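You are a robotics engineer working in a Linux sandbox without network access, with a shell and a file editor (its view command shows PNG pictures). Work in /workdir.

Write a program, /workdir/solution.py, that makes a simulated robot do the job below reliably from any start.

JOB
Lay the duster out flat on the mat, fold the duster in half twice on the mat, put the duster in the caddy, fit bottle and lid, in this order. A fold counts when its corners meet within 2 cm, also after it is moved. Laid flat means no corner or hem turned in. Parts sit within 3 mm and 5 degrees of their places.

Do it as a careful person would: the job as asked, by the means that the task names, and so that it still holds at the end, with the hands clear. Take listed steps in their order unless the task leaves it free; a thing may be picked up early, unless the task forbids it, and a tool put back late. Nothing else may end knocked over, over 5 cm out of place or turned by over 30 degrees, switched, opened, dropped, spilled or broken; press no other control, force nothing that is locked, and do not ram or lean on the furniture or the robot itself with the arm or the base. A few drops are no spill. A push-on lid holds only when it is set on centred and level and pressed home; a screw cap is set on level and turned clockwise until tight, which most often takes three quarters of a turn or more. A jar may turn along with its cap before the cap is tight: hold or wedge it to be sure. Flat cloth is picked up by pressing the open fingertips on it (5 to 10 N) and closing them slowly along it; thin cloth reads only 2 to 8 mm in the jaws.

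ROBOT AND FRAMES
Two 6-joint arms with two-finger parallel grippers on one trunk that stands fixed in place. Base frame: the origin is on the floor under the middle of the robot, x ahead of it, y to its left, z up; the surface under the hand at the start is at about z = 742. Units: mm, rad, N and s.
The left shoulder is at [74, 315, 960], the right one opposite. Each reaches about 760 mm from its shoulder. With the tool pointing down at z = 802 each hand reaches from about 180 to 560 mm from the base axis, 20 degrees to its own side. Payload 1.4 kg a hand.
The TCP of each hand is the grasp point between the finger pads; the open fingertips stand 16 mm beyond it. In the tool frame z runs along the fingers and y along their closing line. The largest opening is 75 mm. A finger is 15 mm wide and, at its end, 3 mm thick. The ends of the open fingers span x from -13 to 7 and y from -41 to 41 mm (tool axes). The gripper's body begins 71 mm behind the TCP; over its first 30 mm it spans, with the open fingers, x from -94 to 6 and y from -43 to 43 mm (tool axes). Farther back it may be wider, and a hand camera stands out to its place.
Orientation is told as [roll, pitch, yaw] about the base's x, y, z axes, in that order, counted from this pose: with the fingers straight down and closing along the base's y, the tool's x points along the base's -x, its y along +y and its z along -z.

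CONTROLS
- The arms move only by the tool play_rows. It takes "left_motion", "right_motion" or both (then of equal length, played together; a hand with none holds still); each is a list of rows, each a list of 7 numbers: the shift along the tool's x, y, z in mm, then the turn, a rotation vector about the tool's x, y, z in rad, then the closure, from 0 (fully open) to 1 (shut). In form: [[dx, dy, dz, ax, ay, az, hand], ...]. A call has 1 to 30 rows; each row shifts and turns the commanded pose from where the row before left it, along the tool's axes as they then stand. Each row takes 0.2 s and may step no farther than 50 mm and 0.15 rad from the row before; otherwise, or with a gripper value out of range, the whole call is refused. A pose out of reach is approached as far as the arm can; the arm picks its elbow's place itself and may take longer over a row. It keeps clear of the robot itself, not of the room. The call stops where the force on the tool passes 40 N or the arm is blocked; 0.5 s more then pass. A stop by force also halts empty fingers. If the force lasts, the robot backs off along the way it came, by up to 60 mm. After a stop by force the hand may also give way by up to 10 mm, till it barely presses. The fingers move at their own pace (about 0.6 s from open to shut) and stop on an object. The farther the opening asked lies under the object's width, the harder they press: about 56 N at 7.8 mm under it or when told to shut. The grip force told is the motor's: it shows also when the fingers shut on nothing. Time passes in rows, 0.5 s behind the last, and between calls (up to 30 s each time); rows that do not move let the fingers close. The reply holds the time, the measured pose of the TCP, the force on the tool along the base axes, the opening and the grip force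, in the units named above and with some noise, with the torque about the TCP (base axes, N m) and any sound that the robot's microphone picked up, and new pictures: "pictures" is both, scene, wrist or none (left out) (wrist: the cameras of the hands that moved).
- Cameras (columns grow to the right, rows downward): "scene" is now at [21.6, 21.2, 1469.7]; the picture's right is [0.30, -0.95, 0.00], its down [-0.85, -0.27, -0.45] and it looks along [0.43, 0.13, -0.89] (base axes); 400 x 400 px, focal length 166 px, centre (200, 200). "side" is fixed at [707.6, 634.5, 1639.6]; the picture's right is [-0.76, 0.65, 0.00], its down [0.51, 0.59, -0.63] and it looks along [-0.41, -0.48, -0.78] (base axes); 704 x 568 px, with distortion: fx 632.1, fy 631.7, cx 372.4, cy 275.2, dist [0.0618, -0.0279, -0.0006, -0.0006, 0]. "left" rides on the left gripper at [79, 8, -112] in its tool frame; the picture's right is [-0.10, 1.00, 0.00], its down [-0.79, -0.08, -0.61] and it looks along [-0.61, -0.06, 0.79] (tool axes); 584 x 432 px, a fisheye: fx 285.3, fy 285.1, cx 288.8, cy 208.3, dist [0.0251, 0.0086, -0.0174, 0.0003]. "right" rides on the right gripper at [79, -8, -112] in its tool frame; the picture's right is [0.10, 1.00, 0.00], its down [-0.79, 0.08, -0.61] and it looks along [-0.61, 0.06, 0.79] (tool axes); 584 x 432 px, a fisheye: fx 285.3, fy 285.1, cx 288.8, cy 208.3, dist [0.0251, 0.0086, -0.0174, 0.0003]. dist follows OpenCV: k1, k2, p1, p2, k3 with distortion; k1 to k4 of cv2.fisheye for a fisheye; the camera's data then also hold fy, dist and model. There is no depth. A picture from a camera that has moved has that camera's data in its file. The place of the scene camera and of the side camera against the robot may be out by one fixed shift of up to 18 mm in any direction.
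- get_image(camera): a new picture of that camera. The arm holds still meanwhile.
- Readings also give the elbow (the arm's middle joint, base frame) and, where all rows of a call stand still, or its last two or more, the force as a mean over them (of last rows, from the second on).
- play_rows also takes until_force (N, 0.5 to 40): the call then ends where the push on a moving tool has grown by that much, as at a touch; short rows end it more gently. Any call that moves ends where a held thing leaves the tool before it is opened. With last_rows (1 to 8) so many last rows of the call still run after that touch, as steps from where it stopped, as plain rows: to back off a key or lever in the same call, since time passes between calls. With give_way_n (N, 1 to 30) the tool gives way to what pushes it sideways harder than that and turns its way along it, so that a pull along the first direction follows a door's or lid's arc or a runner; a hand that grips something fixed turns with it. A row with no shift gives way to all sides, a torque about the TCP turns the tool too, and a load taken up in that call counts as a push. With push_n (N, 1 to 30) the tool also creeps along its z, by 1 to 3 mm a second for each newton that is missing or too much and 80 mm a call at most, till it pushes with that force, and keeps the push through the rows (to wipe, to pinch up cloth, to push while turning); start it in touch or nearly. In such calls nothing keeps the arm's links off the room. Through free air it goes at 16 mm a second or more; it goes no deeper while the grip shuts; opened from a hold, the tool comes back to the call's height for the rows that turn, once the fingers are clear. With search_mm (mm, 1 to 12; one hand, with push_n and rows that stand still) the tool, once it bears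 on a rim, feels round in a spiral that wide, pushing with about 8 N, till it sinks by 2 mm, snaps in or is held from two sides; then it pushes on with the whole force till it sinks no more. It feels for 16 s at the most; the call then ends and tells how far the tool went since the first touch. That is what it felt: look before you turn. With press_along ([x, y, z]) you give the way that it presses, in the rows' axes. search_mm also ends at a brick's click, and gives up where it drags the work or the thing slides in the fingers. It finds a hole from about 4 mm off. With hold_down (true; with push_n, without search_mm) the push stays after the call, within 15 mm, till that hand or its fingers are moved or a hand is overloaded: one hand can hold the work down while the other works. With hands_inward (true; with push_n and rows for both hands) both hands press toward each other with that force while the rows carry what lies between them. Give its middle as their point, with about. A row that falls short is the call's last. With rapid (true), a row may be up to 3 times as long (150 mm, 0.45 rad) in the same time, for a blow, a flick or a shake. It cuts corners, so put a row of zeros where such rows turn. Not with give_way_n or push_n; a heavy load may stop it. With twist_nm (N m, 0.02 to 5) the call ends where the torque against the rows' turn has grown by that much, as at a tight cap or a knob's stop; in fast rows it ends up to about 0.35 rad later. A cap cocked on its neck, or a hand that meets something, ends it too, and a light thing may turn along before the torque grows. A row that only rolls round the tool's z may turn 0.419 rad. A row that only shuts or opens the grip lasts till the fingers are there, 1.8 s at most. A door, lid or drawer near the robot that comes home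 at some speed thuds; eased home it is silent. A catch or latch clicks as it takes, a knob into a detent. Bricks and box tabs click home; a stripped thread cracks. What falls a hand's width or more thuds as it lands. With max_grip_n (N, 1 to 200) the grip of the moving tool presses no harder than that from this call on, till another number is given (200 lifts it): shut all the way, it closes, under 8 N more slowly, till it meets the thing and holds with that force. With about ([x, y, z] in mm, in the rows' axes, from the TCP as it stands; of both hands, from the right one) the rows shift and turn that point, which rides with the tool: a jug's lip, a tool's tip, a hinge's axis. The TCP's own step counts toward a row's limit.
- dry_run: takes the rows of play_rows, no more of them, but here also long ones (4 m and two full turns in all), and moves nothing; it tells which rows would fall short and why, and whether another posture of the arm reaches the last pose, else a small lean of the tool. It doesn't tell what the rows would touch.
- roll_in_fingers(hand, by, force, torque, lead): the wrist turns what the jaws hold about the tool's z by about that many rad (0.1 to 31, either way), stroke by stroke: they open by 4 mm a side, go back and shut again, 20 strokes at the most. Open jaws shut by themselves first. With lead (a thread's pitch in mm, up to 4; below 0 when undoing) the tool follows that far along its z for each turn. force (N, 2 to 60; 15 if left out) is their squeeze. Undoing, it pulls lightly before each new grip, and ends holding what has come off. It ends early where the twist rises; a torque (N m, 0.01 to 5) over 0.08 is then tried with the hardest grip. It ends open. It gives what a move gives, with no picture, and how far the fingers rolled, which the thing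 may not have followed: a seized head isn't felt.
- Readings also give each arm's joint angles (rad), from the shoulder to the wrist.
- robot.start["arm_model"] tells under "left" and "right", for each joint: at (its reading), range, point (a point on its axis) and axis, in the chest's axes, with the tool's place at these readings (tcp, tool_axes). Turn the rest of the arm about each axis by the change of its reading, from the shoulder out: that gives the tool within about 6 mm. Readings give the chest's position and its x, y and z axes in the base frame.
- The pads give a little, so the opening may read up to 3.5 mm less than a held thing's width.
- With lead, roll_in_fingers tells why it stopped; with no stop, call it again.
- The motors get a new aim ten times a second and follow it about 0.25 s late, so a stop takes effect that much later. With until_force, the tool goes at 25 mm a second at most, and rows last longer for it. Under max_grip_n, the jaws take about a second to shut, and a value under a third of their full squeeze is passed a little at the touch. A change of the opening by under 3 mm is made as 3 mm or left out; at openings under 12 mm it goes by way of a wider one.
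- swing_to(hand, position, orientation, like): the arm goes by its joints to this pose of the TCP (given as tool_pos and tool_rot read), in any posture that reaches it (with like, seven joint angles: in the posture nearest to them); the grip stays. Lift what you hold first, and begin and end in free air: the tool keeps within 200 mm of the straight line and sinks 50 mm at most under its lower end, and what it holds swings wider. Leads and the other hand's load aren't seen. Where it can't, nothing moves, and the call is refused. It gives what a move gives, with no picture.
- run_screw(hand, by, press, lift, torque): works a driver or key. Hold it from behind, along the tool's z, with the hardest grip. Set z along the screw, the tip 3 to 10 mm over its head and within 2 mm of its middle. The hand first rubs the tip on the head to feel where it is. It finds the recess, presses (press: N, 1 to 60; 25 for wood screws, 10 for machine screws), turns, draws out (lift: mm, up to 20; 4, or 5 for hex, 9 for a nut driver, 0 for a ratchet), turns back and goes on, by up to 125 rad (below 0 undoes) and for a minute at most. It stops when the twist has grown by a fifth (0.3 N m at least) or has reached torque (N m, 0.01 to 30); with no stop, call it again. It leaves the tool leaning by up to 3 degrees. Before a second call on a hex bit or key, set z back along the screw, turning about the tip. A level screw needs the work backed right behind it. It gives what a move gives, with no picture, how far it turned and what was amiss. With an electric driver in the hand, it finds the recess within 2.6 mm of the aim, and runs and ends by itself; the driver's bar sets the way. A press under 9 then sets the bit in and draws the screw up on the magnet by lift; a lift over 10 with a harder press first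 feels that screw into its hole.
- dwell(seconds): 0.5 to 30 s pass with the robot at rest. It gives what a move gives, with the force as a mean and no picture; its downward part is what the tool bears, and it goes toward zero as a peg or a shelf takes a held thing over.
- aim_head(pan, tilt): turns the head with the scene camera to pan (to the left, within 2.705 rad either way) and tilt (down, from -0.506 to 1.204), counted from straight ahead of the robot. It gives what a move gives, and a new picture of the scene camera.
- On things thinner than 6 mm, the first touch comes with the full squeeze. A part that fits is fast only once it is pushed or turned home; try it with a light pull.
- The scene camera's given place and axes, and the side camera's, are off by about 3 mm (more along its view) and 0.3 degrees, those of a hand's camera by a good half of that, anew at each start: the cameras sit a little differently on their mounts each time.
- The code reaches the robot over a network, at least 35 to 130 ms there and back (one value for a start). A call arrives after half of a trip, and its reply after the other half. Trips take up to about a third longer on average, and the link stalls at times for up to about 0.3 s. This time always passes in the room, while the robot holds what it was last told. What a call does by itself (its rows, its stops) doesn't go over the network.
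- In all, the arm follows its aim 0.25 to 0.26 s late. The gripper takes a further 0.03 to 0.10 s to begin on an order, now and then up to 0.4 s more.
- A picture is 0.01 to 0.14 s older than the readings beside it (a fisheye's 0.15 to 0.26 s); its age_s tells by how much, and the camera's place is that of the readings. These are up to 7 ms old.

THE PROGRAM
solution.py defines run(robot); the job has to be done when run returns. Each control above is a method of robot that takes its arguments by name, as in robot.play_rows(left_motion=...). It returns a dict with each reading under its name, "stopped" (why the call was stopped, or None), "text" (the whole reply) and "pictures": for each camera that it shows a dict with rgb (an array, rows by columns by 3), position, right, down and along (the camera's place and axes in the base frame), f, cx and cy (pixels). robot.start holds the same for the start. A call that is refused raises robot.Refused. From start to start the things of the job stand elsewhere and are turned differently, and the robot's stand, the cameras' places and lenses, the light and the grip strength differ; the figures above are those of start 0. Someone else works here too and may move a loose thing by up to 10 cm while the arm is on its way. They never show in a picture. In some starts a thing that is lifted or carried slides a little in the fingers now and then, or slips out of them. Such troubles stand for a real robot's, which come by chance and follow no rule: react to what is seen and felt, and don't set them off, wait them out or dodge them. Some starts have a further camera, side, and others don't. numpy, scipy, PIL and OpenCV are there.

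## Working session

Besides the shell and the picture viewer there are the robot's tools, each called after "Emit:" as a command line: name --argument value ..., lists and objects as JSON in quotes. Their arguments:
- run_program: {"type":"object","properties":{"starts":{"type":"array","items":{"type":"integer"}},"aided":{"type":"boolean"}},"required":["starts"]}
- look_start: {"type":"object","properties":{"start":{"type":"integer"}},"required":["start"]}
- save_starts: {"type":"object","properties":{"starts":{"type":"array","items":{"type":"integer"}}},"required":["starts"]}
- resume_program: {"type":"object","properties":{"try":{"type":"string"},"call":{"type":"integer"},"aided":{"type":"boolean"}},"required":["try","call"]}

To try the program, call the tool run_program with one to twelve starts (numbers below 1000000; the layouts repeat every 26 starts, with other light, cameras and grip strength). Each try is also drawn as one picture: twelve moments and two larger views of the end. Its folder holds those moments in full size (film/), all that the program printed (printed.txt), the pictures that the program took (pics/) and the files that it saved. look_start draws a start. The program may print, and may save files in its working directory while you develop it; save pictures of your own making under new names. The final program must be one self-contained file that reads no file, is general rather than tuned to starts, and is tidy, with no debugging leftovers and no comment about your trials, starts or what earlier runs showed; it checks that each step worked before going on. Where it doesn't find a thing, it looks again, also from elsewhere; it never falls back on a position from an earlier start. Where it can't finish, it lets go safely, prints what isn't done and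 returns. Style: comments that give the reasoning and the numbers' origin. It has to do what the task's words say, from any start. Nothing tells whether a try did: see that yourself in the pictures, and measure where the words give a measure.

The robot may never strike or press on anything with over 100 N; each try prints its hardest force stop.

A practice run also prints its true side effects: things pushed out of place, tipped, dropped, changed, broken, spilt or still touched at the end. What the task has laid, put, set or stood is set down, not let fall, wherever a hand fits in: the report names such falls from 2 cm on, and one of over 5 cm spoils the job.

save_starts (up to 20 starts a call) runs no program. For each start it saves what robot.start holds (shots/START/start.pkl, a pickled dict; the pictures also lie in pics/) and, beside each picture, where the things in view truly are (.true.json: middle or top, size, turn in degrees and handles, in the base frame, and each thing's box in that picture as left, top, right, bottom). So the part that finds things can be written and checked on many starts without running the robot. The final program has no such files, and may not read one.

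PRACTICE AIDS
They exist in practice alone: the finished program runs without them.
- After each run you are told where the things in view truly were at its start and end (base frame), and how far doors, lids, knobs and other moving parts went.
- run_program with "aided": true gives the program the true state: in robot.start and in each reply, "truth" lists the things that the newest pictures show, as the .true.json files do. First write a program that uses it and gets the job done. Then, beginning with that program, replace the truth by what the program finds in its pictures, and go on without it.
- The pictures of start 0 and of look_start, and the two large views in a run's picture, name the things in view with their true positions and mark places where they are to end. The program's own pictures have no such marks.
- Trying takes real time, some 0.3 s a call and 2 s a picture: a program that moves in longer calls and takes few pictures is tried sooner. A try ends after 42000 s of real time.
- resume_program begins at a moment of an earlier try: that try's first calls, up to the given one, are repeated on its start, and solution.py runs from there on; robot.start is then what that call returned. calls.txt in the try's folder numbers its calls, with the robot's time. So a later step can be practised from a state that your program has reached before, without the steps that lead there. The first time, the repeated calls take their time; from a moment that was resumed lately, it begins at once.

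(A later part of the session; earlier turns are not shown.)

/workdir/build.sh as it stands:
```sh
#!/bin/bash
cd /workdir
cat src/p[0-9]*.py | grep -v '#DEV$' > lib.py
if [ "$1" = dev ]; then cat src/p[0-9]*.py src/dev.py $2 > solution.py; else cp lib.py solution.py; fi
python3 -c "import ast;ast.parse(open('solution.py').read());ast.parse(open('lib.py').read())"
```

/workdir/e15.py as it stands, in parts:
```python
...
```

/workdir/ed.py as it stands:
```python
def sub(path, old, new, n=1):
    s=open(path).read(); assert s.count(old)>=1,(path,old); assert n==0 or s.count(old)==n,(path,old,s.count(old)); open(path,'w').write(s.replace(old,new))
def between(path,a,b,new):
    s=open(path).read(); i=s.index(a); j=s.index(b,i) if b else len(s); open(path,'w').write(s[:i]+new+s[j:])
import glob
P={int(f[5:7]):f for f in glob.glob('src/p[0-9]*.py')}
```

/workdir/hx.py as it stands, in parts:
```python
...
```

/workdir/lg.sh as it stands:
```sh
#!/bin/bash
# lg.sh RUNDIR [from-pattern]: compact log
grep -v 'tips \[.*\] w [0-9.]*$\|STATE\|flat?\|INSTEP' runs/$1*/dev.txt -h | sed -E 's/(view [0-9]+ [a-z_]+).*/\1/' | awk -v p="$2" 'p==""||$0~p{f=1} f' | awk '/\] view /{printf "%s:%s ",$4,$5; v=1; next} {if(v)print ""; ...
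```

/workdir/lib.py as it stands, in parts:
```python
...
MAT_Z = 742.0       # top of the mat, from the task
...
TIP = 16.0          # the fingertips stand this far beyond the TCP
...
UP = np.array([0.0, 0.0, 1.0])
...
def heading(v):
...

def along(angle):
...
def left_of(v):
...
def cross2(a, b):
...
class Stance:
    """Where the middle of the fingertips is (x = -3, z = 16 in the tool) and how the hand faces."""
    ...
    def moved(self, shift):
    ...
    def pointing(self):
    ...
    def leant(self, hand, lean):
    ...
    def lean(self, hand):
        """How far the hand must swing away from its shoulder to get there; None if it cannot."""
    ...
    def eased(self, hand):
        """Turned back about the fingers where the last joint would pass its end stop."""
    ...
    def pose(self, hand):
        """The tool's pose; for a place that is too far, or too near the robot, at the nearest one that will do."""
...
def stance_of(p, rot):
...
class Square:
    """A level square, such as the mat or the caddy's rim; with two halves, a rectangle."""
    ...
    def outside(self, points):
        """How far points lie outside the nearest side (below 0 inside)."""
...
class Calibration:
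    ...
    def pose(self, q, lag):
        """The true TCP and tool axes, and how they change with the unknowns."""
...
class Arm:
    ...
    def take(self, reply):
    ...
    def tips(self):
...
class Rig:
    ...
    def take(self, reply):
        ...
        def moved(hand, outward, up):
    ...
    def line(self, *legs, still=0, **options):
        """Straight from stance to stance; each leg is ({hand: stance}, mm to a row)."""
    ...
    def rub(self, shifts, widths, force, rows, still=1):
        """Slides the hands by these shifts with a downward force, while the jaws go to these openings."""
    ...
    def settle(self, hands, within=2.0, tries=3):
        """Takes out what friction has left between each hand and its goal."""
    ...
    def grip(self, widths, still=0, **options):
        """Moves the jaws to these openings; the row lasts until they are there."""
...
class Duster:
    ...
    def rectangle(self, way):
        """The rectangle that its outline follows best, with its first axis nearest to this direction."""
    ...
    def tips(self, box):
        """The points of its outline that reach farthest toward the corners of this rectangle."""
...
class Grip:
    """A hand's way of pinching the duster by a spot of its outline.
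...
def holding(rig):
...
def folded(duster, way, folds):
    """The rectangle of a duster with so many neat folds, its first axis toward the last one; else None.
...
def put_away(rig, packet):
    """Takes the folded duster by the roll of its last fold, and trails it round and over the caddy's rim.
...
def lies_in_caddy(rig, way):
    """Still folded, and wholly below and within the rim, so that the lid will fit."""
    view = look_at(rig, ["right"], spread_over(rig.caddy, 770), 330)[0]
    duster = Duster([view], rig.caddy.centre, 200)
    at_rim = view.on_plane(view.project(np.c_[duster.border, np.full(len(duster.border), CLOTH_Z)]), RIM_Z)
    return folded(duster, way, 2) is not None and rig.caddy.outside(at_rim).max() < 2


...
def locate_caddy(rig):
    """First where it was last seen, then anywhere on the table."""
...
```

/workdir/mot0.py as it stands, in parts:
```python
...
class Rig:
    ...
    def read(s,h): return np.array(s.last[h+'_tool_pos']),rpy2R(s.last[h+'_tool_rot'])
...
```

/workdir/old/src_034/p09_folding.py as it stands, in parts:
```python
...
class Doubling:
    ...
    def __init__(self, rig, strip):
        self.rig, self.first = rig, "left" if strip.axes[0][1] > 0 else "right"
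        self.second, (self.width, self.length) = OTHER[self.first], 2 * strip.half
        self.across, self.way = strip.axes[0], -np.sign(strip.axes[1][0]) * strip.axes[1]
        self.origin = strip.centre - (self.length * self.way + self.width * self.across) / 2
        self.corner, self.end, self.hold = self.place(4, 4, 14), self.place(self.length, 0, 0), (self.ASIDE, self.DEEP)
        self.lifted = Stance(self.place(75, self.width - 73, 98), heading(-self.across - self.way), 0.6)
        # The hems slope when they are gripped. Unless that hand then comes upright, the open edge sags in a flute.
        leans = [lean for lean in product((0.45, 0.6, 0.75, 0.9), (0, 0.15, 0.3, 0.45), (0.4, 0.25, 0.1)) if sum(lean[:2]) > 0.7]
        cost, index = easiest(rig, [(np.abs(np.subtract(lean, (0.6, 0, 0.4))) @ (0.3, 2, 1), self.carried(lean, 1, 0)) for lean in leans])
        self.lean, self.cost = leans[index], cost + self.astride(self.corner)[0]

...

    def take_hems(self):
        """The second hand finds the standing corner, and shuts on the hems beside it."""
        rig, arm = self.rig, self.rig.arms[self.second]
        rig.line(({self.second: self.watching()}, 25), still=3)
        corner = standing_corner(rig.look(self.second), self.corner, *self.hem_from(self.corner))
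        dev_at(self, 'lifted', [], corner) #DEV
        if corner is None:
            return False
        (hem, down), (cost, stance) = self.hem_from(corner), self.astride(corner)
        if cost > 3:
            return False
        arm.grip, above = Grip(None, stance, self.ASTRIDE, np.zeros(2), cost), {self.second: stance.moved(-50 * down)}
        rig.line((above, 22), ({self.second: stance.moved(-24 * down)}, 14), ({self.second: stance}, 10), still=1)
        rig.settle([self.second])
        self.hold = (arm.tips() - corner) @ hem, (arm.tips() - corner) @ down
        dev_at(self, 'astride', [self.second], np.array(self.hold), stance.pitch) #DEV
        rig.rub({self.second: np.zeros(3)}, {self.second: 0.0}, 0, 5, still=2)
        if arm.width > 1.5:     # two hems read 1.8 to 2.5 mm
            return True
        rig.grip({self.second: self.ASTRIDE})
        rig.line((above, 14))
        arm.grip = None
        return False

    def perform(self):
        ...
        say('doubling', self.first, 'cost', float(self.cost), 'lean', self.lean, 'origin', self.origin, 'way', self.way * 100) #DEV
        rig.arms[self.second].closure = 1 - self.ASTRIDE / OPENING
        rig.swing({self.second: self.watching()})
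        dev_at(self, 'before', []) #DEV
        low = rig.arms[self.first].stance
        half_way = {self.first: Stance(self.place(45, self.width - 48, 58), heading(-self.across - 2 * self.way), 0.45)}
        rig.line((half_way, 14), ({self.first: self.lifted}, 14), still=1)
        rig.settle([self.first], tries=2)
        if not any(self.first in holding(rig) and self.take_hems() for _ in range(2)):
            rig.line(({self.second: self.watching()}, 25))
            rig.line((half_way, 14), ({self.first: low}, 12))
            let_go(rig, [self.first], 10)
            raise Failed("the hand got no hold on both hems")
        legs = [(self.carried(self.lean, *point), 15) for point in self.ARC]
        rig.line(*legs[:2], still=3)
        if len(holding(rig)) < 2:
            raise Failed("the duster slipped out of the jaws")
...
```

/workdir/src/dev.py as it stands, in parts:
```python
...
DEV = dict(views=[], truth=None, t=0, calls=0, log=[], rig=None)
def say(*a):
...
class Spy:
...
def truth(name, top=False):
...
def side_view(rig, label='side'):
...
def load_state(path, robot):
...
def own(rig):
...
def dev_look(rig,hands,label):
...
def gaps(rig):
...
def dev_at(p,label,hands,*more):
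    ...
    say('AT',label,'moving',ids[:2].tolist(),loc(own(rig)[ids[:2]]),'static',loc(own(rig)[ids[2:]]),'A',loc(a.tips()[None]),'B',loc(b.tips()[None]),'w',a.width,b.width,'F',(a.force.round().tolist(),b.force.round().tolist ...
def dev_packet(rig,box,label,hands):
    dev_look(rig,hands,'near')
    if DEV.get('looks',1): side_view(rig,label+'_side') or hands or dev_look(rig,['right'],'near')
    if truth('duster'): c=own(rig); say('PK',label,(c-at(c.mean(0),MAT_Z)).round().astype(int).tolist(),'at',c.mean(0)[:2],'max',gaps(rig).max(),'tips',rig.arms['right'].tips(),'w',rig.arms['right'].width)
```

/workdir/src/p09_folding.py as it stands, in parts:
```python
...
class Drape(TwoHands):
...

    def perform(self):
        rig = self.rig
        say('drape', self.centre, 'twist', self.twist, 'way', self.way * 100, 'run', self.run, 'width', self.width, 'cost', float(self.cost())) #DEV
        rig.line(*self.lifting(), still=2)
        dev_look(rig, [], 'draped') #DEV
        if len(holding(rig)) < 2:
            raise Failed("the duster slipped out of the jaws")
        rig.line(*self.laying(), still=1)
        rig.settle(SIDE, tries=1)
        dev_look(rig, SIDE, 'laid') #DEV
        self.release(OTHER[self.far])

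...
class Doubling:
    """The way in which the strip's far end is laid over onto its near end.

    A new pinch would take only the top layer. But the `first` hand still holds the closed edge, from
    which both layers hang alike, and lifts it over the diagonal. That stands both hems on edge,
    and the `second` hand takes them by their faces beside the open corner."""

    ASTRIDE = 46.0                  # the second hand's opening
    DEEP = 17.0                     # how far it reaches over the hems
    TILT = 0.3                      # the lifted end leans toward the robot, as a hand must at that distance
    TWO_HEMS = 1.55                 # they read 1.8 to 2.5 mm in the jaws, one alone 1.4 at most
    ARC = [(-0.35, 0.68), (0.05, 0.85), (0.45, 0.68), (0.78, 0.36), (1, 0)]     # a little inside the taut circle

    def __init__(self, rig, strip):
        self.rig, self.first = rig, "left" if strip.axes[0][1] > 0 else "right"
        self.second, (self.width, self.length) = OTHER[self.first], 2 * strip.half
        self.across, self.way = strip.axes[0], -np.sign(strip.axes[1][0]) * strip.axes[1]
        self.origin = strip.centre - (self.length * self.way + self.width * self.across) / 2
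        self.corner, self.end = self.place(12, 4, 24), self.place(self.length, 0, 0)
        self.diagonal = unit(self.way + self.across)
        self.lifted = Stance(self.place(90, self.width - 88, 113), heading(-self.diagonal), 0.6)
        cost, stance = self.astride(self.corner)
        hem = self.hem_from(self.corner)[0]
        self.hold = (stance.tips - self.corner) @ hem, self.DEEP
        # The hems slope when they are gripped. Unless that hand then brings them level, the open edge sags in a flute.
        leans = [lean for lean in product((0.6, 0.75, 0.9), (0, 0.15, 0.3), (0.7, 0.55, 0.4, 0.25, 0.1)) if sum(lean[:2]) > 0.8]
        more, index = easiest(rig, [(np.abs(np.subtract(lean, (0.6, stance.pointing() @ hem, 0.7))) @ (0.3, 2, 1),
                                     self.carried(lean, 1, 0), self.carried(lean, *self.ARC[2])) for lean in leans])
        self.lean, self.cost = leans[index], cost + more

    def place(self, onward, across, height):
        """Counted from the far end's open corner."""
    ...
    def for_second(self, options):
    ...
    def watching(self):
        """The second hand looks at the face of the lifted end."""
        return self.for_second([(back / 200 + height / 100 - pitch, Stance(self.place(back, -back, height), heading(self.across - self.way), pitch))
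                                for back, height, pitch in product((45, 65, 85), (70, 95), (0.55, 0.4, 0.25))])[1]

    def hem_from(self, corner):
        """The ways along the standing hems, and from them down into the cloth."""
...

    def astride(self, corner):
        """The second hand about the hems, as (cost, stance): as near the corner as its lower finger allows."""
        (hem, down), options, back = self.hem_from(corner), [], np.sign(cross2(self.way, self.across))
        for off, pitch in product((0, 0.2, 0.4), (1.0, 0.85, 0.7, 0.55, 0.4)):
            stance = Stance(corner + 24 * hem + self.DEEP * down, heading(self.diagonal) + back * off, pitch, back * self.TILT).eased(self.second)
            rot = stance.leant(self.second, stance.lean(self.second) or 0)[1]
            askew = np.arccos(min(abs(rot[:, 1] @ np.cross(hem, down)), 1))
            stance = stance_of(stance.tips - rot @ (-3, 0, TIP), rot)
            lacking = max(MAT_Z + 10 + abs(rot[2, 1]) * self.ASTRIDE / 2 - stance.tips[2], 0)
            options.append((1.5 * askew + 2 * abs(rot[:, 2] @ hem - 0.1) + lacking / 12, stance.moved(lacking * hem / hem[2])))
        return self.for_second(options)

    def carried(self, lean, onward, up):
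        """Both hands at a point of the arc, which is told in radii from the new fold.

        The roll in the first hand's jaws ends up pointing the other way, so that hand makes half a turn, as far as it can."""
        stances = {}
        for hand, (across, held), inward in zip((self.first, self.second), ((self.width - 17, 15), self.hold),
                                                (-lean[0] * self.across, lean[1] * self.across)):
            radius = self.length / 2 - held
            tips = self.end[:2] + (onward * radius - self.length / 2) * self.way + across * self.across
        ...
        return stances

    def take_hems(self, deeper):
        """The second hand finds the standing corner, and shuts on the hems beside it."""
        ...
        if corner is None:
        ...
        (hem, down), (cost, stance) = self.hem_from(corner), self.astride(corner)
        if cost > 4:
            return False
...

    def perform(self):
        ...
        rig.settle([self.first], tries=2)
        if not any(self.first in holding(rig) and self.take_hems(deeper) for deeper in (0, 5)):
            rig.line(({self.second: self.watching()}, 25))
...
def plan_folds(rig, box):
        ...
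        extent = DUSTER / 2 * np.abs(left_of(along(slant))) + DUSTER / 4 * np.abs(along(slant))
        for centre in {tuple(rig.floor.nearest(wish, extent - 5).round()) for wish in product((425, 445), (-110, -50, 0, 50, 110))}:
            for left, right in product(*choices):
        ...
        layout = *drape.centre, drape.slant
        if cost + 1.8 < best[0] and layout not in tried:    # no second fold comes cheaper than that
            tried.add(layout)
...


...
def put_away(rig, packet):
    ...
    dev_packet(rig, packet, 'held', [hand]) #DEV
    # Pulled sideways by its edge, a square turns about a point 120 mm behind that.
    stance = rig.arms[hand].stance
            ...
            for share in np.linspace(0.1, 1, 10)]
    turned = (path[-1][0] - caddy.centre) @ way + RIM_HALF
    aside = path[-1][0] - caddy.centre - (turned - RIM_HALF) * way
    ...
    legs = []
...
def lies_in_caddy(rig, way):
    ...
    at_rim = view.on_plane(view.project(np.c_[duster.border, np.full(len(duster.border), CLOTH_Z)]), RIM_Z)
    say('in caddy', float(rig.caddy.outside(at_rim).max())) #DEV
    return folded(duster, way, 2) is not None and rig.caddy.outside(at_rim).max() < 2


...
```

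View /workdir/v/a.png

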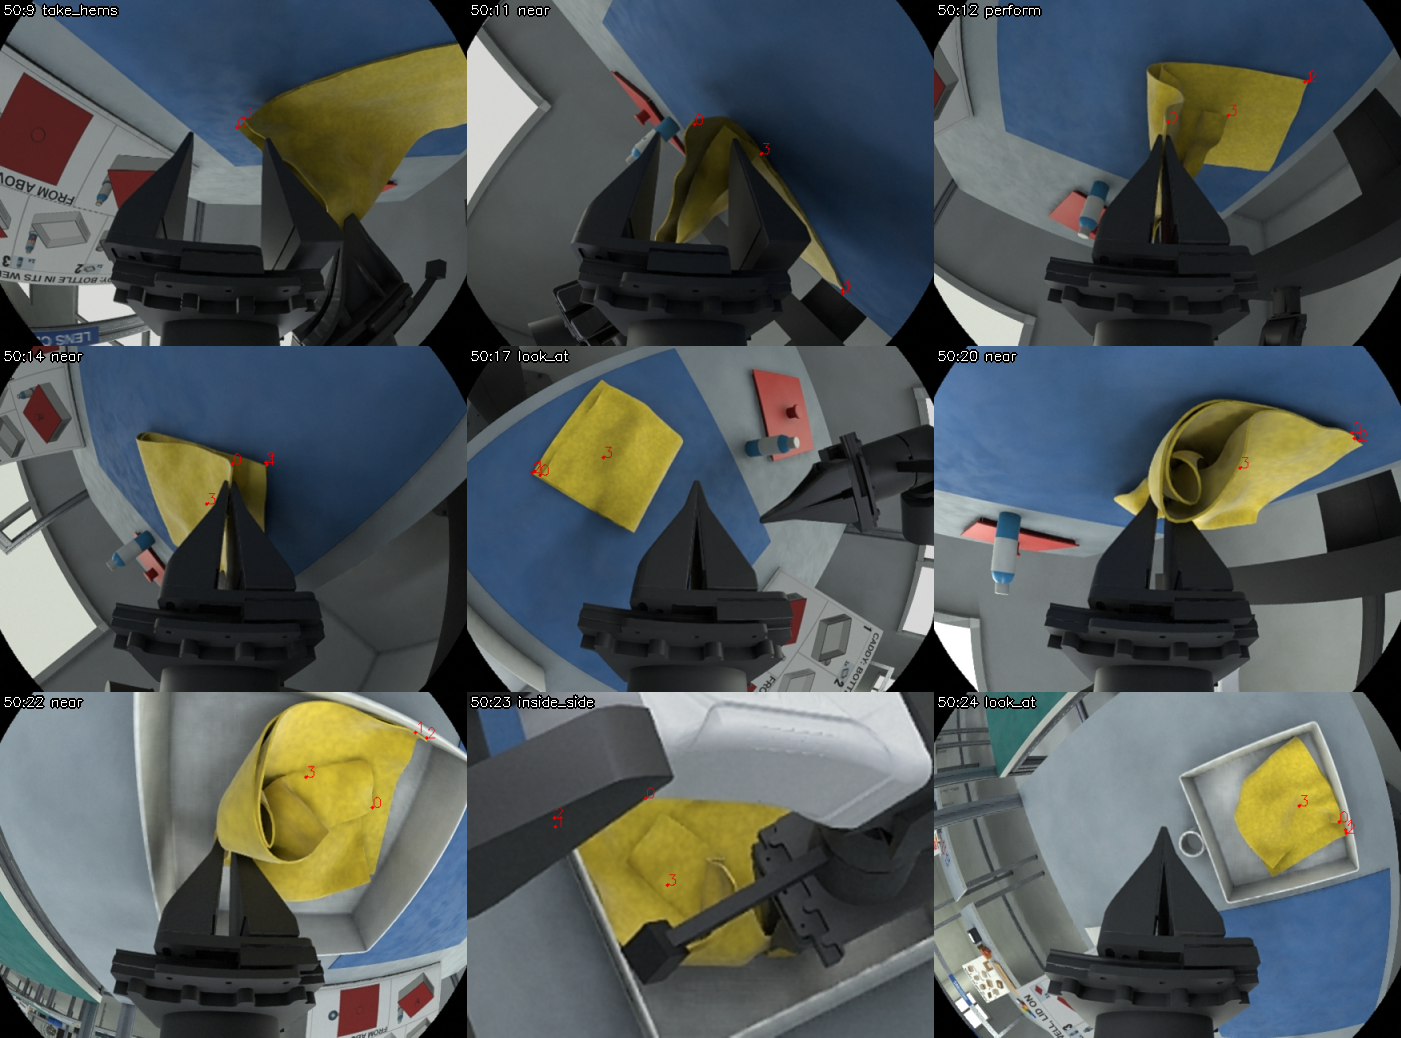

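```bash
cd /workdir && cat > t59.py <<'E'
from ed import *
f=P[9]
between(f,"    ASTRIDE = 46.0 ","    ARC = ","""    ASTRIDE, SLIDING = 56.0, 14.0   # the second hand's openings
    HOLD = 22.0, 19.0               # its hold: from the corner, and over the hems
""")
sub(f,"self.place(12, 4, 24), self.place(self.length, 0, 0)","self.place(4, 4, 14), self.place(self.length, 0, 0)")
sub(f,"        self.lifted = Stance(self.place(90, self.width - 88, 113)","        # Just so high that the hems are taut and upright. Any higher, and the inner one falls away from the outer.\n        self.lifted = Stance(self.place(75, self.width - 73, 98)")
sub(f,"        self.hold = (stance.tips - self.corner) @ hem, self.DEEP\n","        self.hold = self.HOLD\n")
between(f,"    def astride(self, corner):","    def carried(",'''    def astride(self, corner):
        """The second hand about the hems, as (cost, stance): so far up them that its lower finger clears the strip."""
        (hem, down), options, back = self.hem_from(corner), [], np.sign(cross2(self.way, self.across))
        for off, pitch in product((0, 0.2, 0.4), (0.85, 0.7, 0.55, 0.4)):
            stance = Stance(corner + 38 * hem + 18 * down, heading(self.diagonal) + back * off, pitch, back * 0.15).eased(self.second)
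            rot = stance.leant(self.second, stance.lean(self.second) or 0)[1]
            askew = np.arccos(min(abs(rot[:, 1] @ np.cross(hem, down)), 1))
            stance = stance_of(stance.tips - rot @ (-3, 0, TIP), rot)
            lacking = max(MAT_Z + 11 + abs(rot[2, 1]) * self.ASTRIDE / 2 - stance.tips[2], 0)
            options.append((2.5 * askew + 1.5 * abs(rot[:, 2] @ hem - 0.1), stance.moved(lacking * hem / hem[2])))
        return self.for_second(options)

''')
between(f,"        if cost > 4:","    def perform(self):\n        rig = self.rig\n        say('doubling'",'''        if cost > 5:
            return False
        arm.grip, above = Grip(None, stance, self.ASTRIDE, np.zeros(2), cost), {self.second: stance.moved(-58 * down)}
        rig.line((above, 22), still=1)
        rig.line(({self.second: stance.moved(-24 * down)}, 14), ({self.second: stance}, 10), still=1)
        rig.settle([self.second], tries=2)
        dev_at(self, 'astride', [self.second], 'err', (arm.tips() - stance.tips).round().tolist(), 'cost', float(cost), 'level', float(arm.pose()[1][:, 2] @ hem), 'askew', float(np.arccos(abs(arm.pose()[1][:, 1] @ np.cross(hem, down)))), 'roll', float(arm.pose()[1][2, 1])) #DEV
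        # With the jaws nearly shut it can slide down to the corner, whose tips then cannot splay.
        rig.rub({self.second: np.zeros(3)}, {self.second: self.SLIDING}, 0, 5)
        rig.line(({self.second: stance.moved(corner + np.dot(self.HOLD, (hem, down)) - stance.tips)}, 6), still=1)
        rig.settle([self.second], tries=2)
        self.hold = (arm.tips() - corner) @ hem, (arm.tips() - corner) @ down
        dev_at(self, 'slid', [self.second], np.array(self.hold)) #DEV
        rig.grip({self.second: 0}, still=2)
        dev_at(self, 'shut', []) #DEV
        if self.second in holding(rig):
            return True
        rig.grip({self.second: self.ASTRIDE / 2})
        rig.line((above, 14))
        rig.grip({self.second: self.ASTRIDE})
        arm.grip = None
        return False

''')
sub(f,"def take_hems(self, deeper):","def take_hems(self):")
sub(f,"self.take_hems(deeper) for deeper in (0, 5))","self.take_hems() for _ in range(2))")
sub(f,"product((45, 65, 85), (70, 95), (0.55, 0.4, 0.25))","product((35, 55, 75), (65, 90), (0.55, 0.4, 0.25))")
sub(f,"(0.6, stance.pointing() @ hem, 0.7))) @ (0.3, 2, 1)","(0.6, stance.pointing() @ hem, 0.7))) @ (0.3, 2, 0.6)")
sub(f,"if cost + 1.8 < best[0]","if cost + 2 < best[0]")
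sub(f,"product((425, 445), (-110, -50, 0, 50, 110))","product((415, 430, 445), (-110, -50, 0, 50, 110))")
between(f,"    # Pulled sideways by its edge,","    turned = ","""    # Pulled sideways by its edge, a square turns about a point 120 mm behind that; cloth lags by a seventh.
    stance = rig.arms[hand].stance
    pivot = stance.tips[:2] - 120 * out
    ahead = np.clip(cross2(caddy.centre - pivot, way) / cross2(out, way), 0, 140) if abs(twist) > 0.3 else 0
    path = [(pivot + min(1.5 * share, 1) * ahead * out + 120 * along(heading(out) + 1.17 * share**1.5 * twist), share**1.5 * twist)
            for share in np.linspace(0.1, 1, 10)]
""")
E
python3 t59.py && ./build.sh dev e15.py && python3 t44.py | cut -c1-200; sed -n '/^def put_away/,/^def lies_in/p' src/p09_folding.py
```

```text
(380, -50) 8.9s right c [437.   0.] slant 1.40 run 180 cost 1.62 | dbl 2.55 (0.9, 0, 0.55) astride 1.89 aside 38 level -0.12 askew 0.54 roll 0.25 gap 8 watch 0.00
(380, 100) 5.1s left c [437.   0.] slant -1.40 run 160 cost 1.74 | dbl 2.55 (0.9, 0, 0.55) astride 1.89 aside 38 level -0.12 askew 0.54 roll -0.25 gap 8 watch 0.00
(380, 150) 3.9s left c [437.  33.] slant -1.40 run 160 cost 2.25 | dbl 2.62 (0.9, 0, 0.55) astride 1.97 aside 38 level -0.12 askew 0.55 roll -0.28 gap 7 watch 0.00
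(430, 0) 7.6s left c [445.   0.] slant -1.40 run 240 cost 1.42 | dbl 2.02 (0.9, 0, 0.55) astride 1.54 aside 37 level -0.11 askew 0.49 roll -0.36 gap 9 watch 0.00
(430, 150) 2.7s left c [445.  49.] slant -1.27 run 160 cost 1.53 | dbl 2.70 (0.9, 0, 0.55) astride 1.90 aside 38 level -0.14 askew 0.61 roll -0.50 gap 6 watch 0.00
(480, 0) 8.1s right c [445. -50.] slant 1.27 run 240 cost 1.00 | dbl 2.43 (0.9, 0, 0.55) astride 1.89 aside 38 level 0.00 askew 0.70 roll 0.51 gap 17 watch 0.00
(480, 50) 7.3s left c [445.  50.] slant -1.27 run 240 cost 1.00 | dbl 2.43 (0.9, 0, 0.55) astride 1.89 aside 38 level 0.00 askew 0.70 roll -0.51 gap 17 watch 0.00
(480, 100) 5.7s left c [445.  50.] slant -1.27 run 190 cost 1.32 | dbl 2.43 (0.9, 0, 0.55) astride 1.89 aside 38 level 0.00 askew 0.70 roll -0.51 gap 17 watch 0.00
(480, 150) 3.4s left c [445.  49.] slant -1.27 run 160 cost 1.53 | dbl 2.42 (0.9, 0, 0.55) astride 1.89 aside 38 level 0.00 askew 0.70 roll -0.50 gap 17 watch 0.00
(530, 100) 1.4s left c [478. 110.] slant -1.27 run 240 cost 1.48 | dbl 2.56 (0.9, 0, 0.7) astride 2.35 aside 47 level 0.06 askew 0.92 roll -0.73 gap 14 watch 0.22
(530, 150) 0.8s left c [478.  49.] slant -1.27 run 160 cost 1.76 | dbl 2.27 (0.9, 0, 0.7) astride 2.17 aside 43 level -0.00 askew 0.81 roll -0.64 gap 21 watch 0.12
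def put_away(rig, packet):
    """Takes the folded duster by the roll of its last fold, and trails it round and over the caddy's rim.

    Hanging free it would droop and lose its shape, so its tail stays down all the way."""
    park(rig, ["left"])
    locate_caddy(rig)
    hand, caddy, out = "right", rig.caddy, packet.axes[0]
    way = min([*caddy.axes, *-caddy.axes], key=lambda axis: axis[1])
    twist = wrap(heading(way) - heading(out))
    # One finger stands on the mat before the roll and is drawn to the other, so that it gathers every layer.
    spot = Spot(packet.place((packet.half[0], 0)), out, raised=True)
    grip = min(grips_at(rig, hand, spot, -18 * out, -out, 56, drawn=True, layers=4), default=None,
               key=lambda g: g.cost + 2 * max(abs(wrap(g.stance.yaw + twist)) - 1.6, 0))
    if grip is None or not pinch(rig, {hand: grip}, lift=16):
        raise Failed("the hand got no hold on the folded duster")
    dev_packet(rig, packet, 'held', [hand]) #DEV
    # Pulled sideways by its edge, a square turns about a point 120 mm behind that; cloth lags by a seventh.
    stance = rig.arms[hand].stance
    pivot = stance.tips[:2] - 120 * out
    ahead = np.clip(cross2(caddy.centre - pivot, way) / cross2(out, way), 0, 140) if abs(twist) > 0.3 else 0
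    path = [(pivot + min(1.5 * share, 1) * ahead * out + 120 * along(heading(out) + 1.17 * share**1.5 * twist), share**1.5 * twist)
            for share in np.linspace(0.1, 1, 10)]
    turned = (path[-1][0] - caddy.centre) @ way + RIM_HALF
    aside = path[-1][0] - caddy.centre - (turned - RIM_HALF) * way
    path += [(caddy.centre + (past - RIM_HALF) * way + aside * ramp(past, 40, min(turned, 0)), twist)
             for past in np.linspace(turned, 148, 14)[1:]]
    legs = []
    for place, turn_so_far in path:
        past = (place - caddy.centre) @ way + RIM_HALF
        foremost = past + DUSTER / 4 * abs(np.sin(twist - turn_so_far))
        z = min(np.interp(foremost, (-130, -40), (772, 832)), np.interp(past, (45, 95, 122, 148), (832, 786, 766, 758)))
        legs.append(({hand: Stance(at(place, z), wrist_yaw(hand, place, stance.yaw + turn_so_far))}, 14))
    rig.line(*legs, still=1)
    dev_packet(rig, packet, 'inside', [hand]) #DEV
    if hand not in holding(rig):
        raise Failed("the duster slipped out of the jaws")
    rig.rub({hand: at(-10 * way, 3)}, {hand: 26}, 0, 3)
    rise(rig, [hand])
    return way


def lies_in_caddy(rig, way):
```

```bash
cd /workdir && sed -i 's/if sum(lean\[:2\]) > 0.8\]/if sum(lean[:2]) > 0.7]/' src/p09_folding.py && ./build.sh dev e15.py && timeout 500 python3 mres.py 24 /workdir/runs/015_start50/state_1_147.pkl 450 50 0 147 2>&1 | tail -12 | cut -c1-200
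```

```text
[38 61s] AT astride moving [1, 2] [[254, 207, 2], [254, 207, 2]] static [[342, -74, 2], [342, -74, 2]] A [[78, 69, 102]] B [[40, 34, 13]] w 4.60 56.00 F  err [-5.0, -1.0, -14.0] cost 2.02 level 0.03 a
[43 66s] AT slid moving [1, 2] [[254, 207, 2], [254, 207, 2]] static [[342, -74, 2], [342, -74, 2]] A [[78, 69, 102]] B [[22, 23, 12]] w 4.60 14.00 F  [18.5 19.2]
[44 68s] AT shut moving [1, 2] [[254, 207, 2], [254, 207, 2]] static [[342, -74, 2], [342, -74, 2]] A [[78, 69, 102]] B [[22, 23, 12]] w 4.60 4.60 F 
[46 73s] AT top moving [1, 2] [[254, 207, 2], [254, 207, 2]] static [[342, -74, 2], [342, -74, 2]] A [[157, 125, 123]] B [[158, 17, 121]] w 4.60 4.60 F ([0.0, 0.0, 0.0], [0.0, 0.0, 0.0]) 0 [[294, 0, 0
[50 81s] AT laid moving [1, 2] [[254, 207, 2], [254, 207, 2]] static [[342, -74, 2], [342, -74, 2]] A [[284, 132, 12]] B [[280, 14, 10]] w 4.60 4.60 F ([0.0, 0.0, 0.0], [0.0, 0.0, 0.0])
[62 103s] FOLD size [292.7 292.6] at [449.8  50. ] yaw 0.00 stray -0.91 0.82 spread 0.99 gaps [294.   0. 294.   0. 294. 294.] top 814.00 open 0.19
[62 103s] STATE 2_62
[71 119s] PINCH right Spot [488.7  41.4 744. ] q 0.00 angle 0.00 own 0 232.13 bite 56 draw 28.00 cost 0.32 yaw 107 pitch 0.40 shift [0. 0. 0.] err [-17.9 -23.1 -36.1] F [0. 0. 0.]
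[73 123s] lifted [4.6]
[81 141s] FAILED the duster was not found
[81 141s] TIME UP
while handling the duster: the duster was not found
```

Emit:
resume_program --try "015_start50" --call 126 --aided true

```text
start 50: the program ran to its end; ended at 421 s after 78 calls; force stops 0; side effects: none; picture: runs/037_start50/film.png
truly, at the start (base frame, mm): duster middle [447.0, 56.0, 769.0], its own corners [[445.0, 64.0, 746.0], [468.0, -24.0, 743.0], [445.0, 114.0, 778.0], [463.0, 168.0, 743.0]], 19% lying open; mat top [480.0, 50.0, 742.0], turned -90.0 degrees; caddy top [440.0, -295.0, 744.0], turned -90.0 degrees; polish bottle middle [493.0, 309.0, 792.0], turned 132.0 degrees; caddy lid middle [482.0, 474.0, 760.0], turned 161.0 degrees; caddy middle [464.0, -295.0, 767.0], turned -90.0 degrees
truly, at the end (base frame, mm): duster middle [431.0, -299.0, 751.0], its own corners [[358.0, -245.0, 753.0], [354.0, -228.0, 745.0], [354.0, -230.0, 748.0], [372.0, -226.0, 748.0]], 24% lying open; mat top [480.0, 50.0, 742.0], turned -90.0 degrees; caddy top [440.0, -295.0, 744.0], turned -90.0 degrees; polish bottle middle [493.0, 309.0, 792.0], turned 132.0 degrees; caddy lid middle [482.0, 474.0, 760.0], turned 161.0 degrees; caddy middle [464.0, -295.0, 767.0], turned -90.0 degrees
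```

```bash
cd /workdir; ./lg.sh 037 | cut -c1-330 | tail -n +6
```

```text
[12 298s] PINCH right Spot [ 470.6 -127.8  744. ] q 0.00 angle 0.00 own 2 147.88 bite 44.00 draw 0.00 cost 0.00 yaw 90 pitch -0.00 shift [ 0. -1.  0.] err [-0.9  0.4  0.5] F [-3.3 -1.4  6.6]
[14 302s] lifted [2.1, 2.1]
[14 302s] drape [445.  50.] twist -1.28 way [-29.8  95.5] run 240 width 264.92 cost 0.99
4:draped_side 5:laid 
[20 315s]   tips left [554.8 139.2 752.7] w 2.10
6:laid 
[21 315s]   tips right [301.5  58.5 755.1] w 2.10
7:look_at 8:fold_twice 
[26 324s] FOLD size [148.9 298.6] at [447.   43.9] yaw 1.87 stray -15.99 1.62 spread 0.50 gaps [297.3   4.5 296.7   3.3 297.9 296.1] top 764.00 open 0.50
[26 324s] doubling left cost 2.35 lean (0.75, 0, 0.55) origin [611.7  17. ] way [-95.5 -29.6]
[27 329s] AT before moving [0, 3] [[1, 2, 2], [2, 2, 5]] static [[298, 2, 1], [298, 0, 5]] A [[18, 133, 11]] B [[35, -37, 70]] w 2.10 56.30 F 
9:take_hems 10:lifted_side 
[33 337s] AT lifted moving [0, 3] [[4, 1, 14], [8, 1, 19]] static [[298, 2, 1], [298, 0, 5]] A [[76, 75, 100]] B [[34, -37, 70]] w 2.10 56.30 F  [[3, 3, 14]]
11:near 
[38 345s]   tips right [570.1  38.4 767.2] w 56.30
[38 345s] AT astride moving [0, 3] [[3, 3, 12], [7, 5, 16]] static [[298, 2, 1], [298, 0, 5]] A [[76, 74, 101]] B [[33, 33, 25]] w 2.10 56.30 F  err [-0.0, -0.0, -0.0] cost 1.94 level 0.03 askew 0.74 roll -0.52
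12:near 
[43 351s]   tips right [581.3  33.2 755.8] w 14.30
[43 351s] AT slid moving [0, 3] [[3, 12, 1], [9, 6, 9]] static [[298, 2, 1], [298, 0, 5]] A [[76, 73, 101]] B [[24, 24, 14]] w 2.10 14.30 F  [22.6 19. ]
[44 352s] AT shut moving [0, 3] [[2, 14, 9], [14, 4, 10]] static [[297, 2, 1], [298, -1, 5]] A [[76, 73, 101]] B [[23, 24, 13]] w 2.10 2.40 F 
13:perform 14:top_side 
[47 358s] AT top moving [0, 3] [[150, -2, 109], [155, 5, 123]] static [[292, 0, 1], [293, -2, 4]] A [[157, 131, 121]] B [[156, 26, 111]] w 2.10 2.10 F ([6.0, -2.0, -1.0], [1.0, 1.0, -3.0]) 1 [[292, 0, 2]]
15:near 
[51 366s]   tips right [343.2 -41.8 758.9] w 2.10
16:laid_side 
[52 366s] AT laid moving [0, 3] [[268, -1, 28], [279, 2, 27]] static [[292, 0, 1], [293, -1, 5]] A [[278, 130, 18]] B [[274, 23, 17]] w 2.10 2.10 F ([1.0, -2.0, 5.0], [1.0, 0.0, 4.0])
17:look_at 18:look_at 
[57 379s] AT after moving [0, 3] [[277, -4, 14], [293, 0, 6]] static [[292, 0, 1], [293, -2, 4]] A [[244, 205, 149]] B [[182, 43, 172]] w 0.00 0.00 F 
[57 379s] FOLD size [148.2 147.7] at [374.7  24.1] yaw 0.38 stray -2.45 1.48 spread 0.25 gaps [20.6  3.6  3.  18.8 19.1  5.1] top 758.00 open 0.27
19:look_at 20:pinch 
[66 397s] PINCH right Spot [443.6  51.6 744. ] q 0.00 angle 0.00 own 0 154.28 bite 56 draw 28.00 cost 0.08 yaw 111 pitch 0.10 shift [0. 0. 0.] err [-1.1 -2.1 -2.6] F [1.6 2.  8.1]
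[68 401s] lifted [4.2]
21:near 
[69 401s]   tips right [399.6  36.8 757.1] w 4.20
22:held_side 23:near 
[73 415s]   tips right [ 441.5 -343.1  759.6] w 3.80
24:inside_side 25:look_at 
[78 421s] in caddy -20.35
[78 421s] FOLD size [145.5 150.5] at [ 434.  -295.8] yaw -1.53 stray -8.27 5.56 spread 0.25 gaps [19.2  3.6 18.4 24.1 16.3 18.4] top 778.00 open 0.24
[78 421s] DONE duster
[70 401s] PK held [[16, -1, 11], [-4, 2, 1], [-6, -1, 3], [-6, 0, 5]] at [336.  -72.1] max 23.79 tips [399.6  36.8 757.1] w 4.20
[74 415s] PK inside [[-2, -14, 10], [-6, 4, 3], [-6, 2, 6], [12, 6, 6]] at [ 359.  -234.6] max 24.74 tips [ 441.5 -343.1  759.6] w 3.80
```

```bash
cd /workdir && python3 hx.py 037 3 0.8 50:11 50:12 50:13 50:15 50:18 50:20 50:21 50:23 50:25
```

```text
(no output)
```

View /workdir/v/a.png

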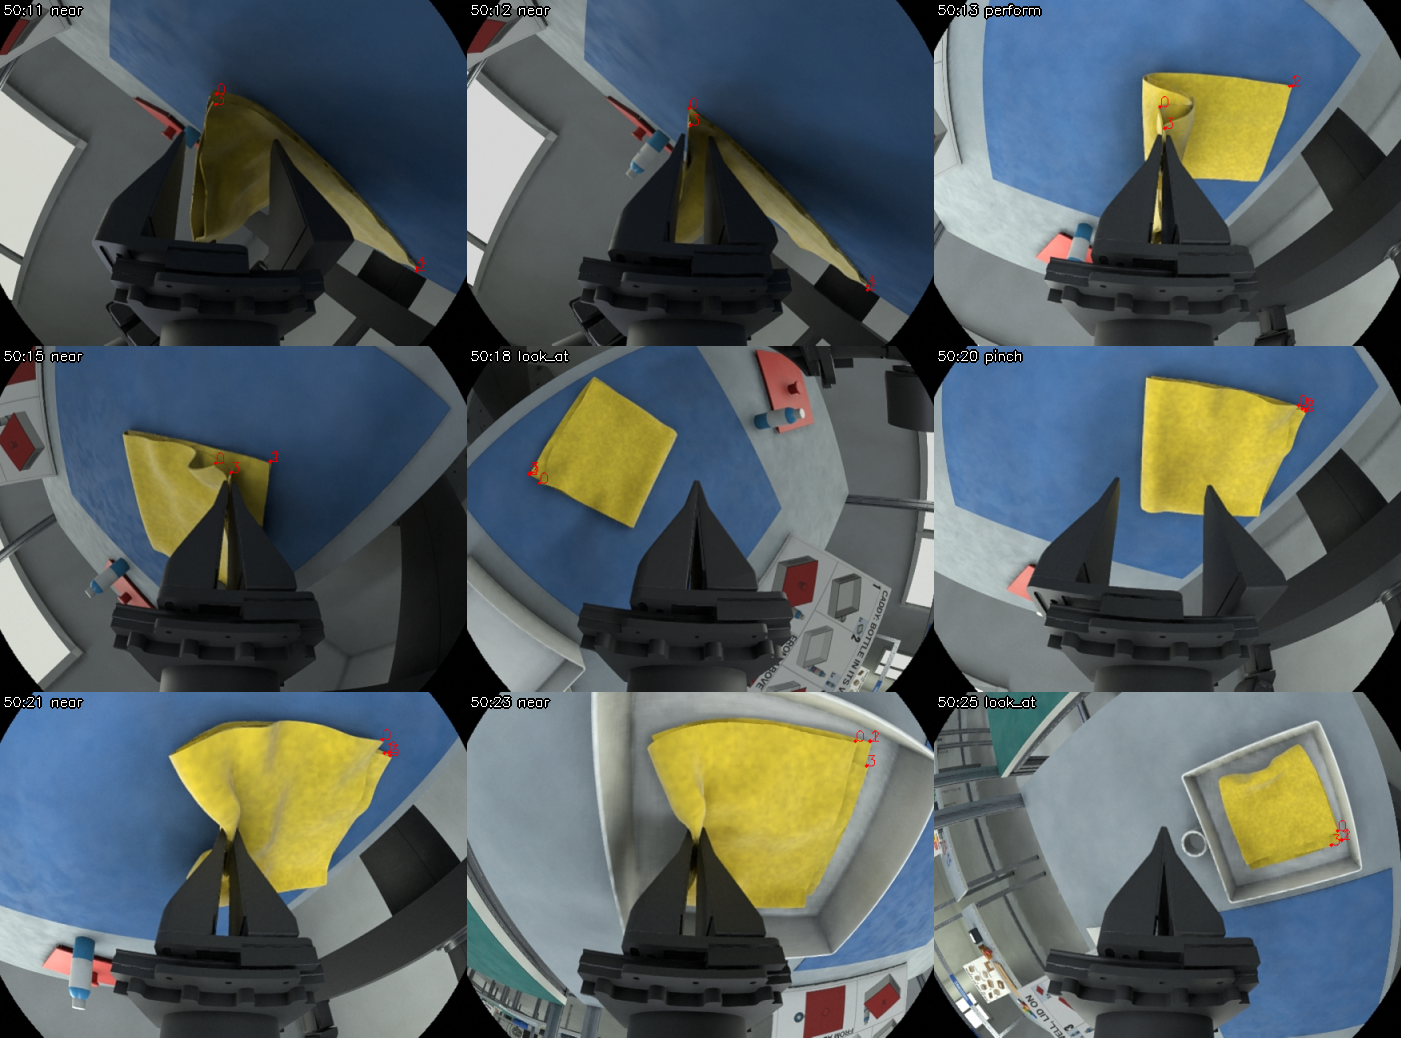

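```bash
cd /workdir && grep -n "STATE" runs/037_start50/dev.txt; sed -n 55,60p runs/037_start50/calls.txt; wc -l runs/037_start50/calls.txt; sed -n 181,186p runs/037_start50/calls.txt; cat > t60.py <<'E'
from ed import *
f=P[9]
sub(f,'''    rig.line(*legs, still=1)
    dev_packet(rig, packet, 'inside', [hand]) #DEV
''','''    if DEV.get('stages'): #DEV
        for part in (legs[:5], legs[5:10], legs[10:13], legs[13:15], legs[15:17], legs[17:19], legs[19:21]): rig.line(*part); dev_packet(rig, packet, 'carried', [hand]) #DEV
        legs = legs[21:] #DEV
    rig.line(*legs, still=1)
    dev_packet(rig, packet, 'inside', [hand]) #DEV
''')
s=open('src/dev.py').read(); i=s.index('def dev_packet')
open('src/dev.py','w').write(s[:i]+'''def dev_packet(rig,box,label,hands):
    dev_look(rig,hands,'near')
    if DEV.get('looks',1) and label!='carried': side_view(rig,label+'_side') or hands or dev_look(rig,['right'],'near')
    if truth('duster'):
        c=own(rig); tips=rig.arms['right'].tips()
        if label=='before': DEV['order']=np.argsort(c[:,2]); DEV['hand']=np.sign(cross2(box.axes[0],c.mean(0)[:2]-box.centre))
        u=box.axes[0] if label in ('before','held','after') else along(heading(tips-c.mean(0))+DEV['hand']*0.55)
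        d=c[DEV['order']]-c[DEV['order'][0]]
        say('PK',label,'(short,inward,z)',np.c_[d[:,:2]@u,-DEV['hand']*d[:,:2]@left_of(u),d[:,2]].round().astype(int).tolist()[1:],'at',c.mean(0),'max',gaps(rig).max(),'head',heading(u),'tips',tips,'w',rig.arms['right'].width)
''')
sub(f,"    locate_caddy(rig)\n    hand, caddy","    locate_caddy(rig)\n    dev_packet(rig, packet, 'before', []) #DEV\n    hand, caddy")
sub(f,"    return folded(duster, way, 2) is not None and","    dev_packet(rig, duster.rectangle(way), 'after', []) #DEV\n    return folded(duster, way, 2) is not None and") if 0 else None
sub(f,"    say('in caddy', float(rig.caddy.outside(at_rim).max())) #DEV\n","    say('in caddy', float(rig.caddy.outside(at_rim).max())) #DEV\n    dev_packet(rig, duster.rectangle(way), 'after', []) #DEV\n")
E
python3 t60.py; cat > e17.py <<'E'
def claim():
    for n in range(99):
        try: os.mkdir('/workdir/q/%d' % n); return n
        except FileExistsError: pass
def run(robot):
    robot = Spy(robot)
    try:
        rig = load_state('/workdir/runs/037_start50/state_2_57.pkl', robot); rig.take(robot.start); DEV['rig'] = rig; DEV['t'] = robot.start['t']; DEV['limit'] = DEV['t']+110
        DEV['side'] = 1; n = claim(); V = VARS[n % len(VARS)]; DEV.update(V); say('VARIANT', n, V)
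        packet = Square((374.7, 24.1), 0.38, (74.1, 73.8))
        way = put_away(rig, packet); lies_in_caddy(rig, way)
    except TimeUp: say('TIME UP')
VARS=[dict(stages=1)]
E
rm -rf q; mkdir q; ./build.sh dev e17.py
```

```text
7:[5 273s] STATE 0_5
24:[26 324s] STATE 1_26
48:[57 379s] STATE 2_57
55 120.5 s play_rows
56 124.4 s play_rows
57 124.4 s get_image
58 130.8 s play_rows
59 130.9 s get_image
60 132.7 s play_rows
204 runs/037_start50/calls.txt
181 378.9 s play_rows
182 379.0 s get_image
183 379.1 s get_image
184 382.4 s play_rows
185 386.1 s play_rows
186 386.2 s get_image
```

Emit:
resume_program --try "037_start50" --call 183 --aided true

```text
start 50: the program ran to its end; ended at 426 s after 36 calls; force stops 0; side effects: none; picture: runs/038_start50/film.png
truly, at the start (base frame, mm): duster middle [447.0, 56.0, 769.0], its own corners [[445.0, 64.0, 746.0], [468.0, -24.0, 743.0], [445.0, 114.0, 778.0], [463.0, 168.0, 743.0]], 19% lying open; mat top [480.0, 50.0, 742.0], turned -90.0 degrees; caddy top [440.0, -295.0, 744.0], turned -90.0 degrees; polish bottle middle [493.0, 309.0, 792.0], turned 132.0 degrees; caddy lid middle [482.0, 474.0, 760.0], turned 161.0 degrees; caddy middle [464.0, -295.0, 767.0], turned -90.0 degrees
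truly, at the end (base frame, mm): duster middle [437.0, -286.0, 749.0], its own corners [[353.0, -255.0, 750.0], [370.0, -204.0, 745.0], [371.0, -201.0, 748.0], [380.0, -215.0, 749.0]], 29% lying open; mat top [480.0, 50.0, 742.0], turned -90.0 degrees; caddy top [440.0, -295.0, 744.0], turned -90.0 degrees; polish bottle middle [493.0, 309.0, 792.0], turned 132.0 degrees; caddy lid middle [482.0, 474.0, 760.0], turned 161.0 degrees; caddy middle [464.0, -295.0, 767.0], turned -90.0 degrees
```

```bash
cd /workdir; grep -h "PK\|VAR\|FOLD\|PINCH\|FAIL" runs/038*/dev.txt | cut -c1-230; grep view runs/038*/dev.txt | cut -c1-30 | tr '\n' ' '
```

```text
[0 379s] VARIANT 0 {'stages': 1}
[4 385s] PK before (short,inward,z) [[-1, -2, 3], [-1, 0, 5], [15, -5, 13]] at [336.2 -70.3 748.2] max 20.64 head 0.38 tips [ 431.6 -228.2 1042.2] w 0.00
[10 397s] PINCH right Spot [443.5  51.6 744. ] q 0.00 angle 0.00 own 0 153.61 bite 56 draw 28.00 cost 0.08 yaw 111 pitch 0.10 shift [0. 0. 0.] err [-1.7 -0.7 -2.7] F [-4.3 -3.   7.9]
[14 400s] PK held (short,inward,z) [[-3, -1, 2], [-2, 0, 4], [19, -10, 8]] at [342.7 -74.3 746.5] max 23.77 head 0.38 tips [400.4  37.8 758.7] w 8.80
[16 404s] PK carried (short,inward,z) [[2, -3, 3], [2, -1, 4], [24, -12, 5]] at [377.5 -65.1 746. ] max 26.87 head -0.18 tips [497.4 -18.6 783.9] w 9.10
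[18 408s] PK carried (short,inward,z) [[4, -2, 3], [4, -2, 5], [32, -8, 0]] at [351.7 -46.3 745. ] max 33.02 head -1.37 tips [377.9 -74.5 768.3] w 8.80
[20 410s] PK carried (short,inward,z) [[3, -3, 3], [3, -3, 5], [35, -26, 0]] at [339.5 -50.8 745. ] max 43.05 head -1.47 tips [ 400.6 -130.8  809.4] w 8.80
[22 412s] PK carried (short,inward,z) [[2, -4, 3], [7, -3, 4], [47, -29, 2]] at [ 347.2 -104.8  745.2] max 55.70 head -1.33 tips [ 415.3 -172.4  827.6] w 8.80
[24 413s] PK carried (short,inward,z) [[1, -4, 4], [12, 1, 4], [43, -25, 10]] at [ 361.  -135.3  747.5] max 50.97 head -1.40 tips [ 431.7 -215.7  831.9] w 8.80
[26 415s] PK carried (short,inward,z) [[1, -4, 1], [10, 4, 6], [30, -23, 42]] at [ 370.  -155.6  755.2] max 56.65 head -1.53 tips [ 438.4 -257.8  816.7] w 8.80
[28 416s] PK carried (short,inward,z) [[0, 4, 16], [4, 11, 6], [21, -19, -23]] at [ 369.  -207.3  773.8] max 49.46 head -1.49 tips [ 438.2 -301.7  778.7] w 8.80
[31 418s] PK inside (short,inward,z) [[-2, 1, 3], [11, 10, 4], [52, -15, 4]] at [ 368.2 -219.3  747.8] max 56.62 head -1.59 tips [ 442.3 -344.8  757.8] w 8.80
[36 425s] PK after (short,inward,z) [[-3, 1, 3], [11, 10, 4], [51, -16, 5]] at [ 368.  -218.8  748. ] max 56.96 head -1.58 tips [ 507.8 -327.4  957.1] w 0.00
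[36 425s] FOLD size [160.3 153.5] at [ 439.  -279.4] yaw -1.58 stray -7.53 8.88 spread 0.29 gaps [54.   4.4 16.7 48.3 57.  15.4] top 772.00 open 0.29
[3 385s] view 0 look_at right  [4 385s] view 1 before_side    [6 391s] view 2 pinch right 22 [13 400s] view 3 near right 0  [14 400s] view 4 held_side   [ [16 404s] view 5 near right 0  [18 408s] view 6 near right 0  [20 410s] view 7 near right 0  [22 412s] view 8 near right 0  [24 413s] view 9 near right 0  [26 415s] view 10 near right 0 [28 416s] view 11 near right 0 [30 418s] view 12 near right 0 [31 418s] view 13 inside_side  [35 425s] view 14 look_at righ [36 425s] view 15 after_side   
```

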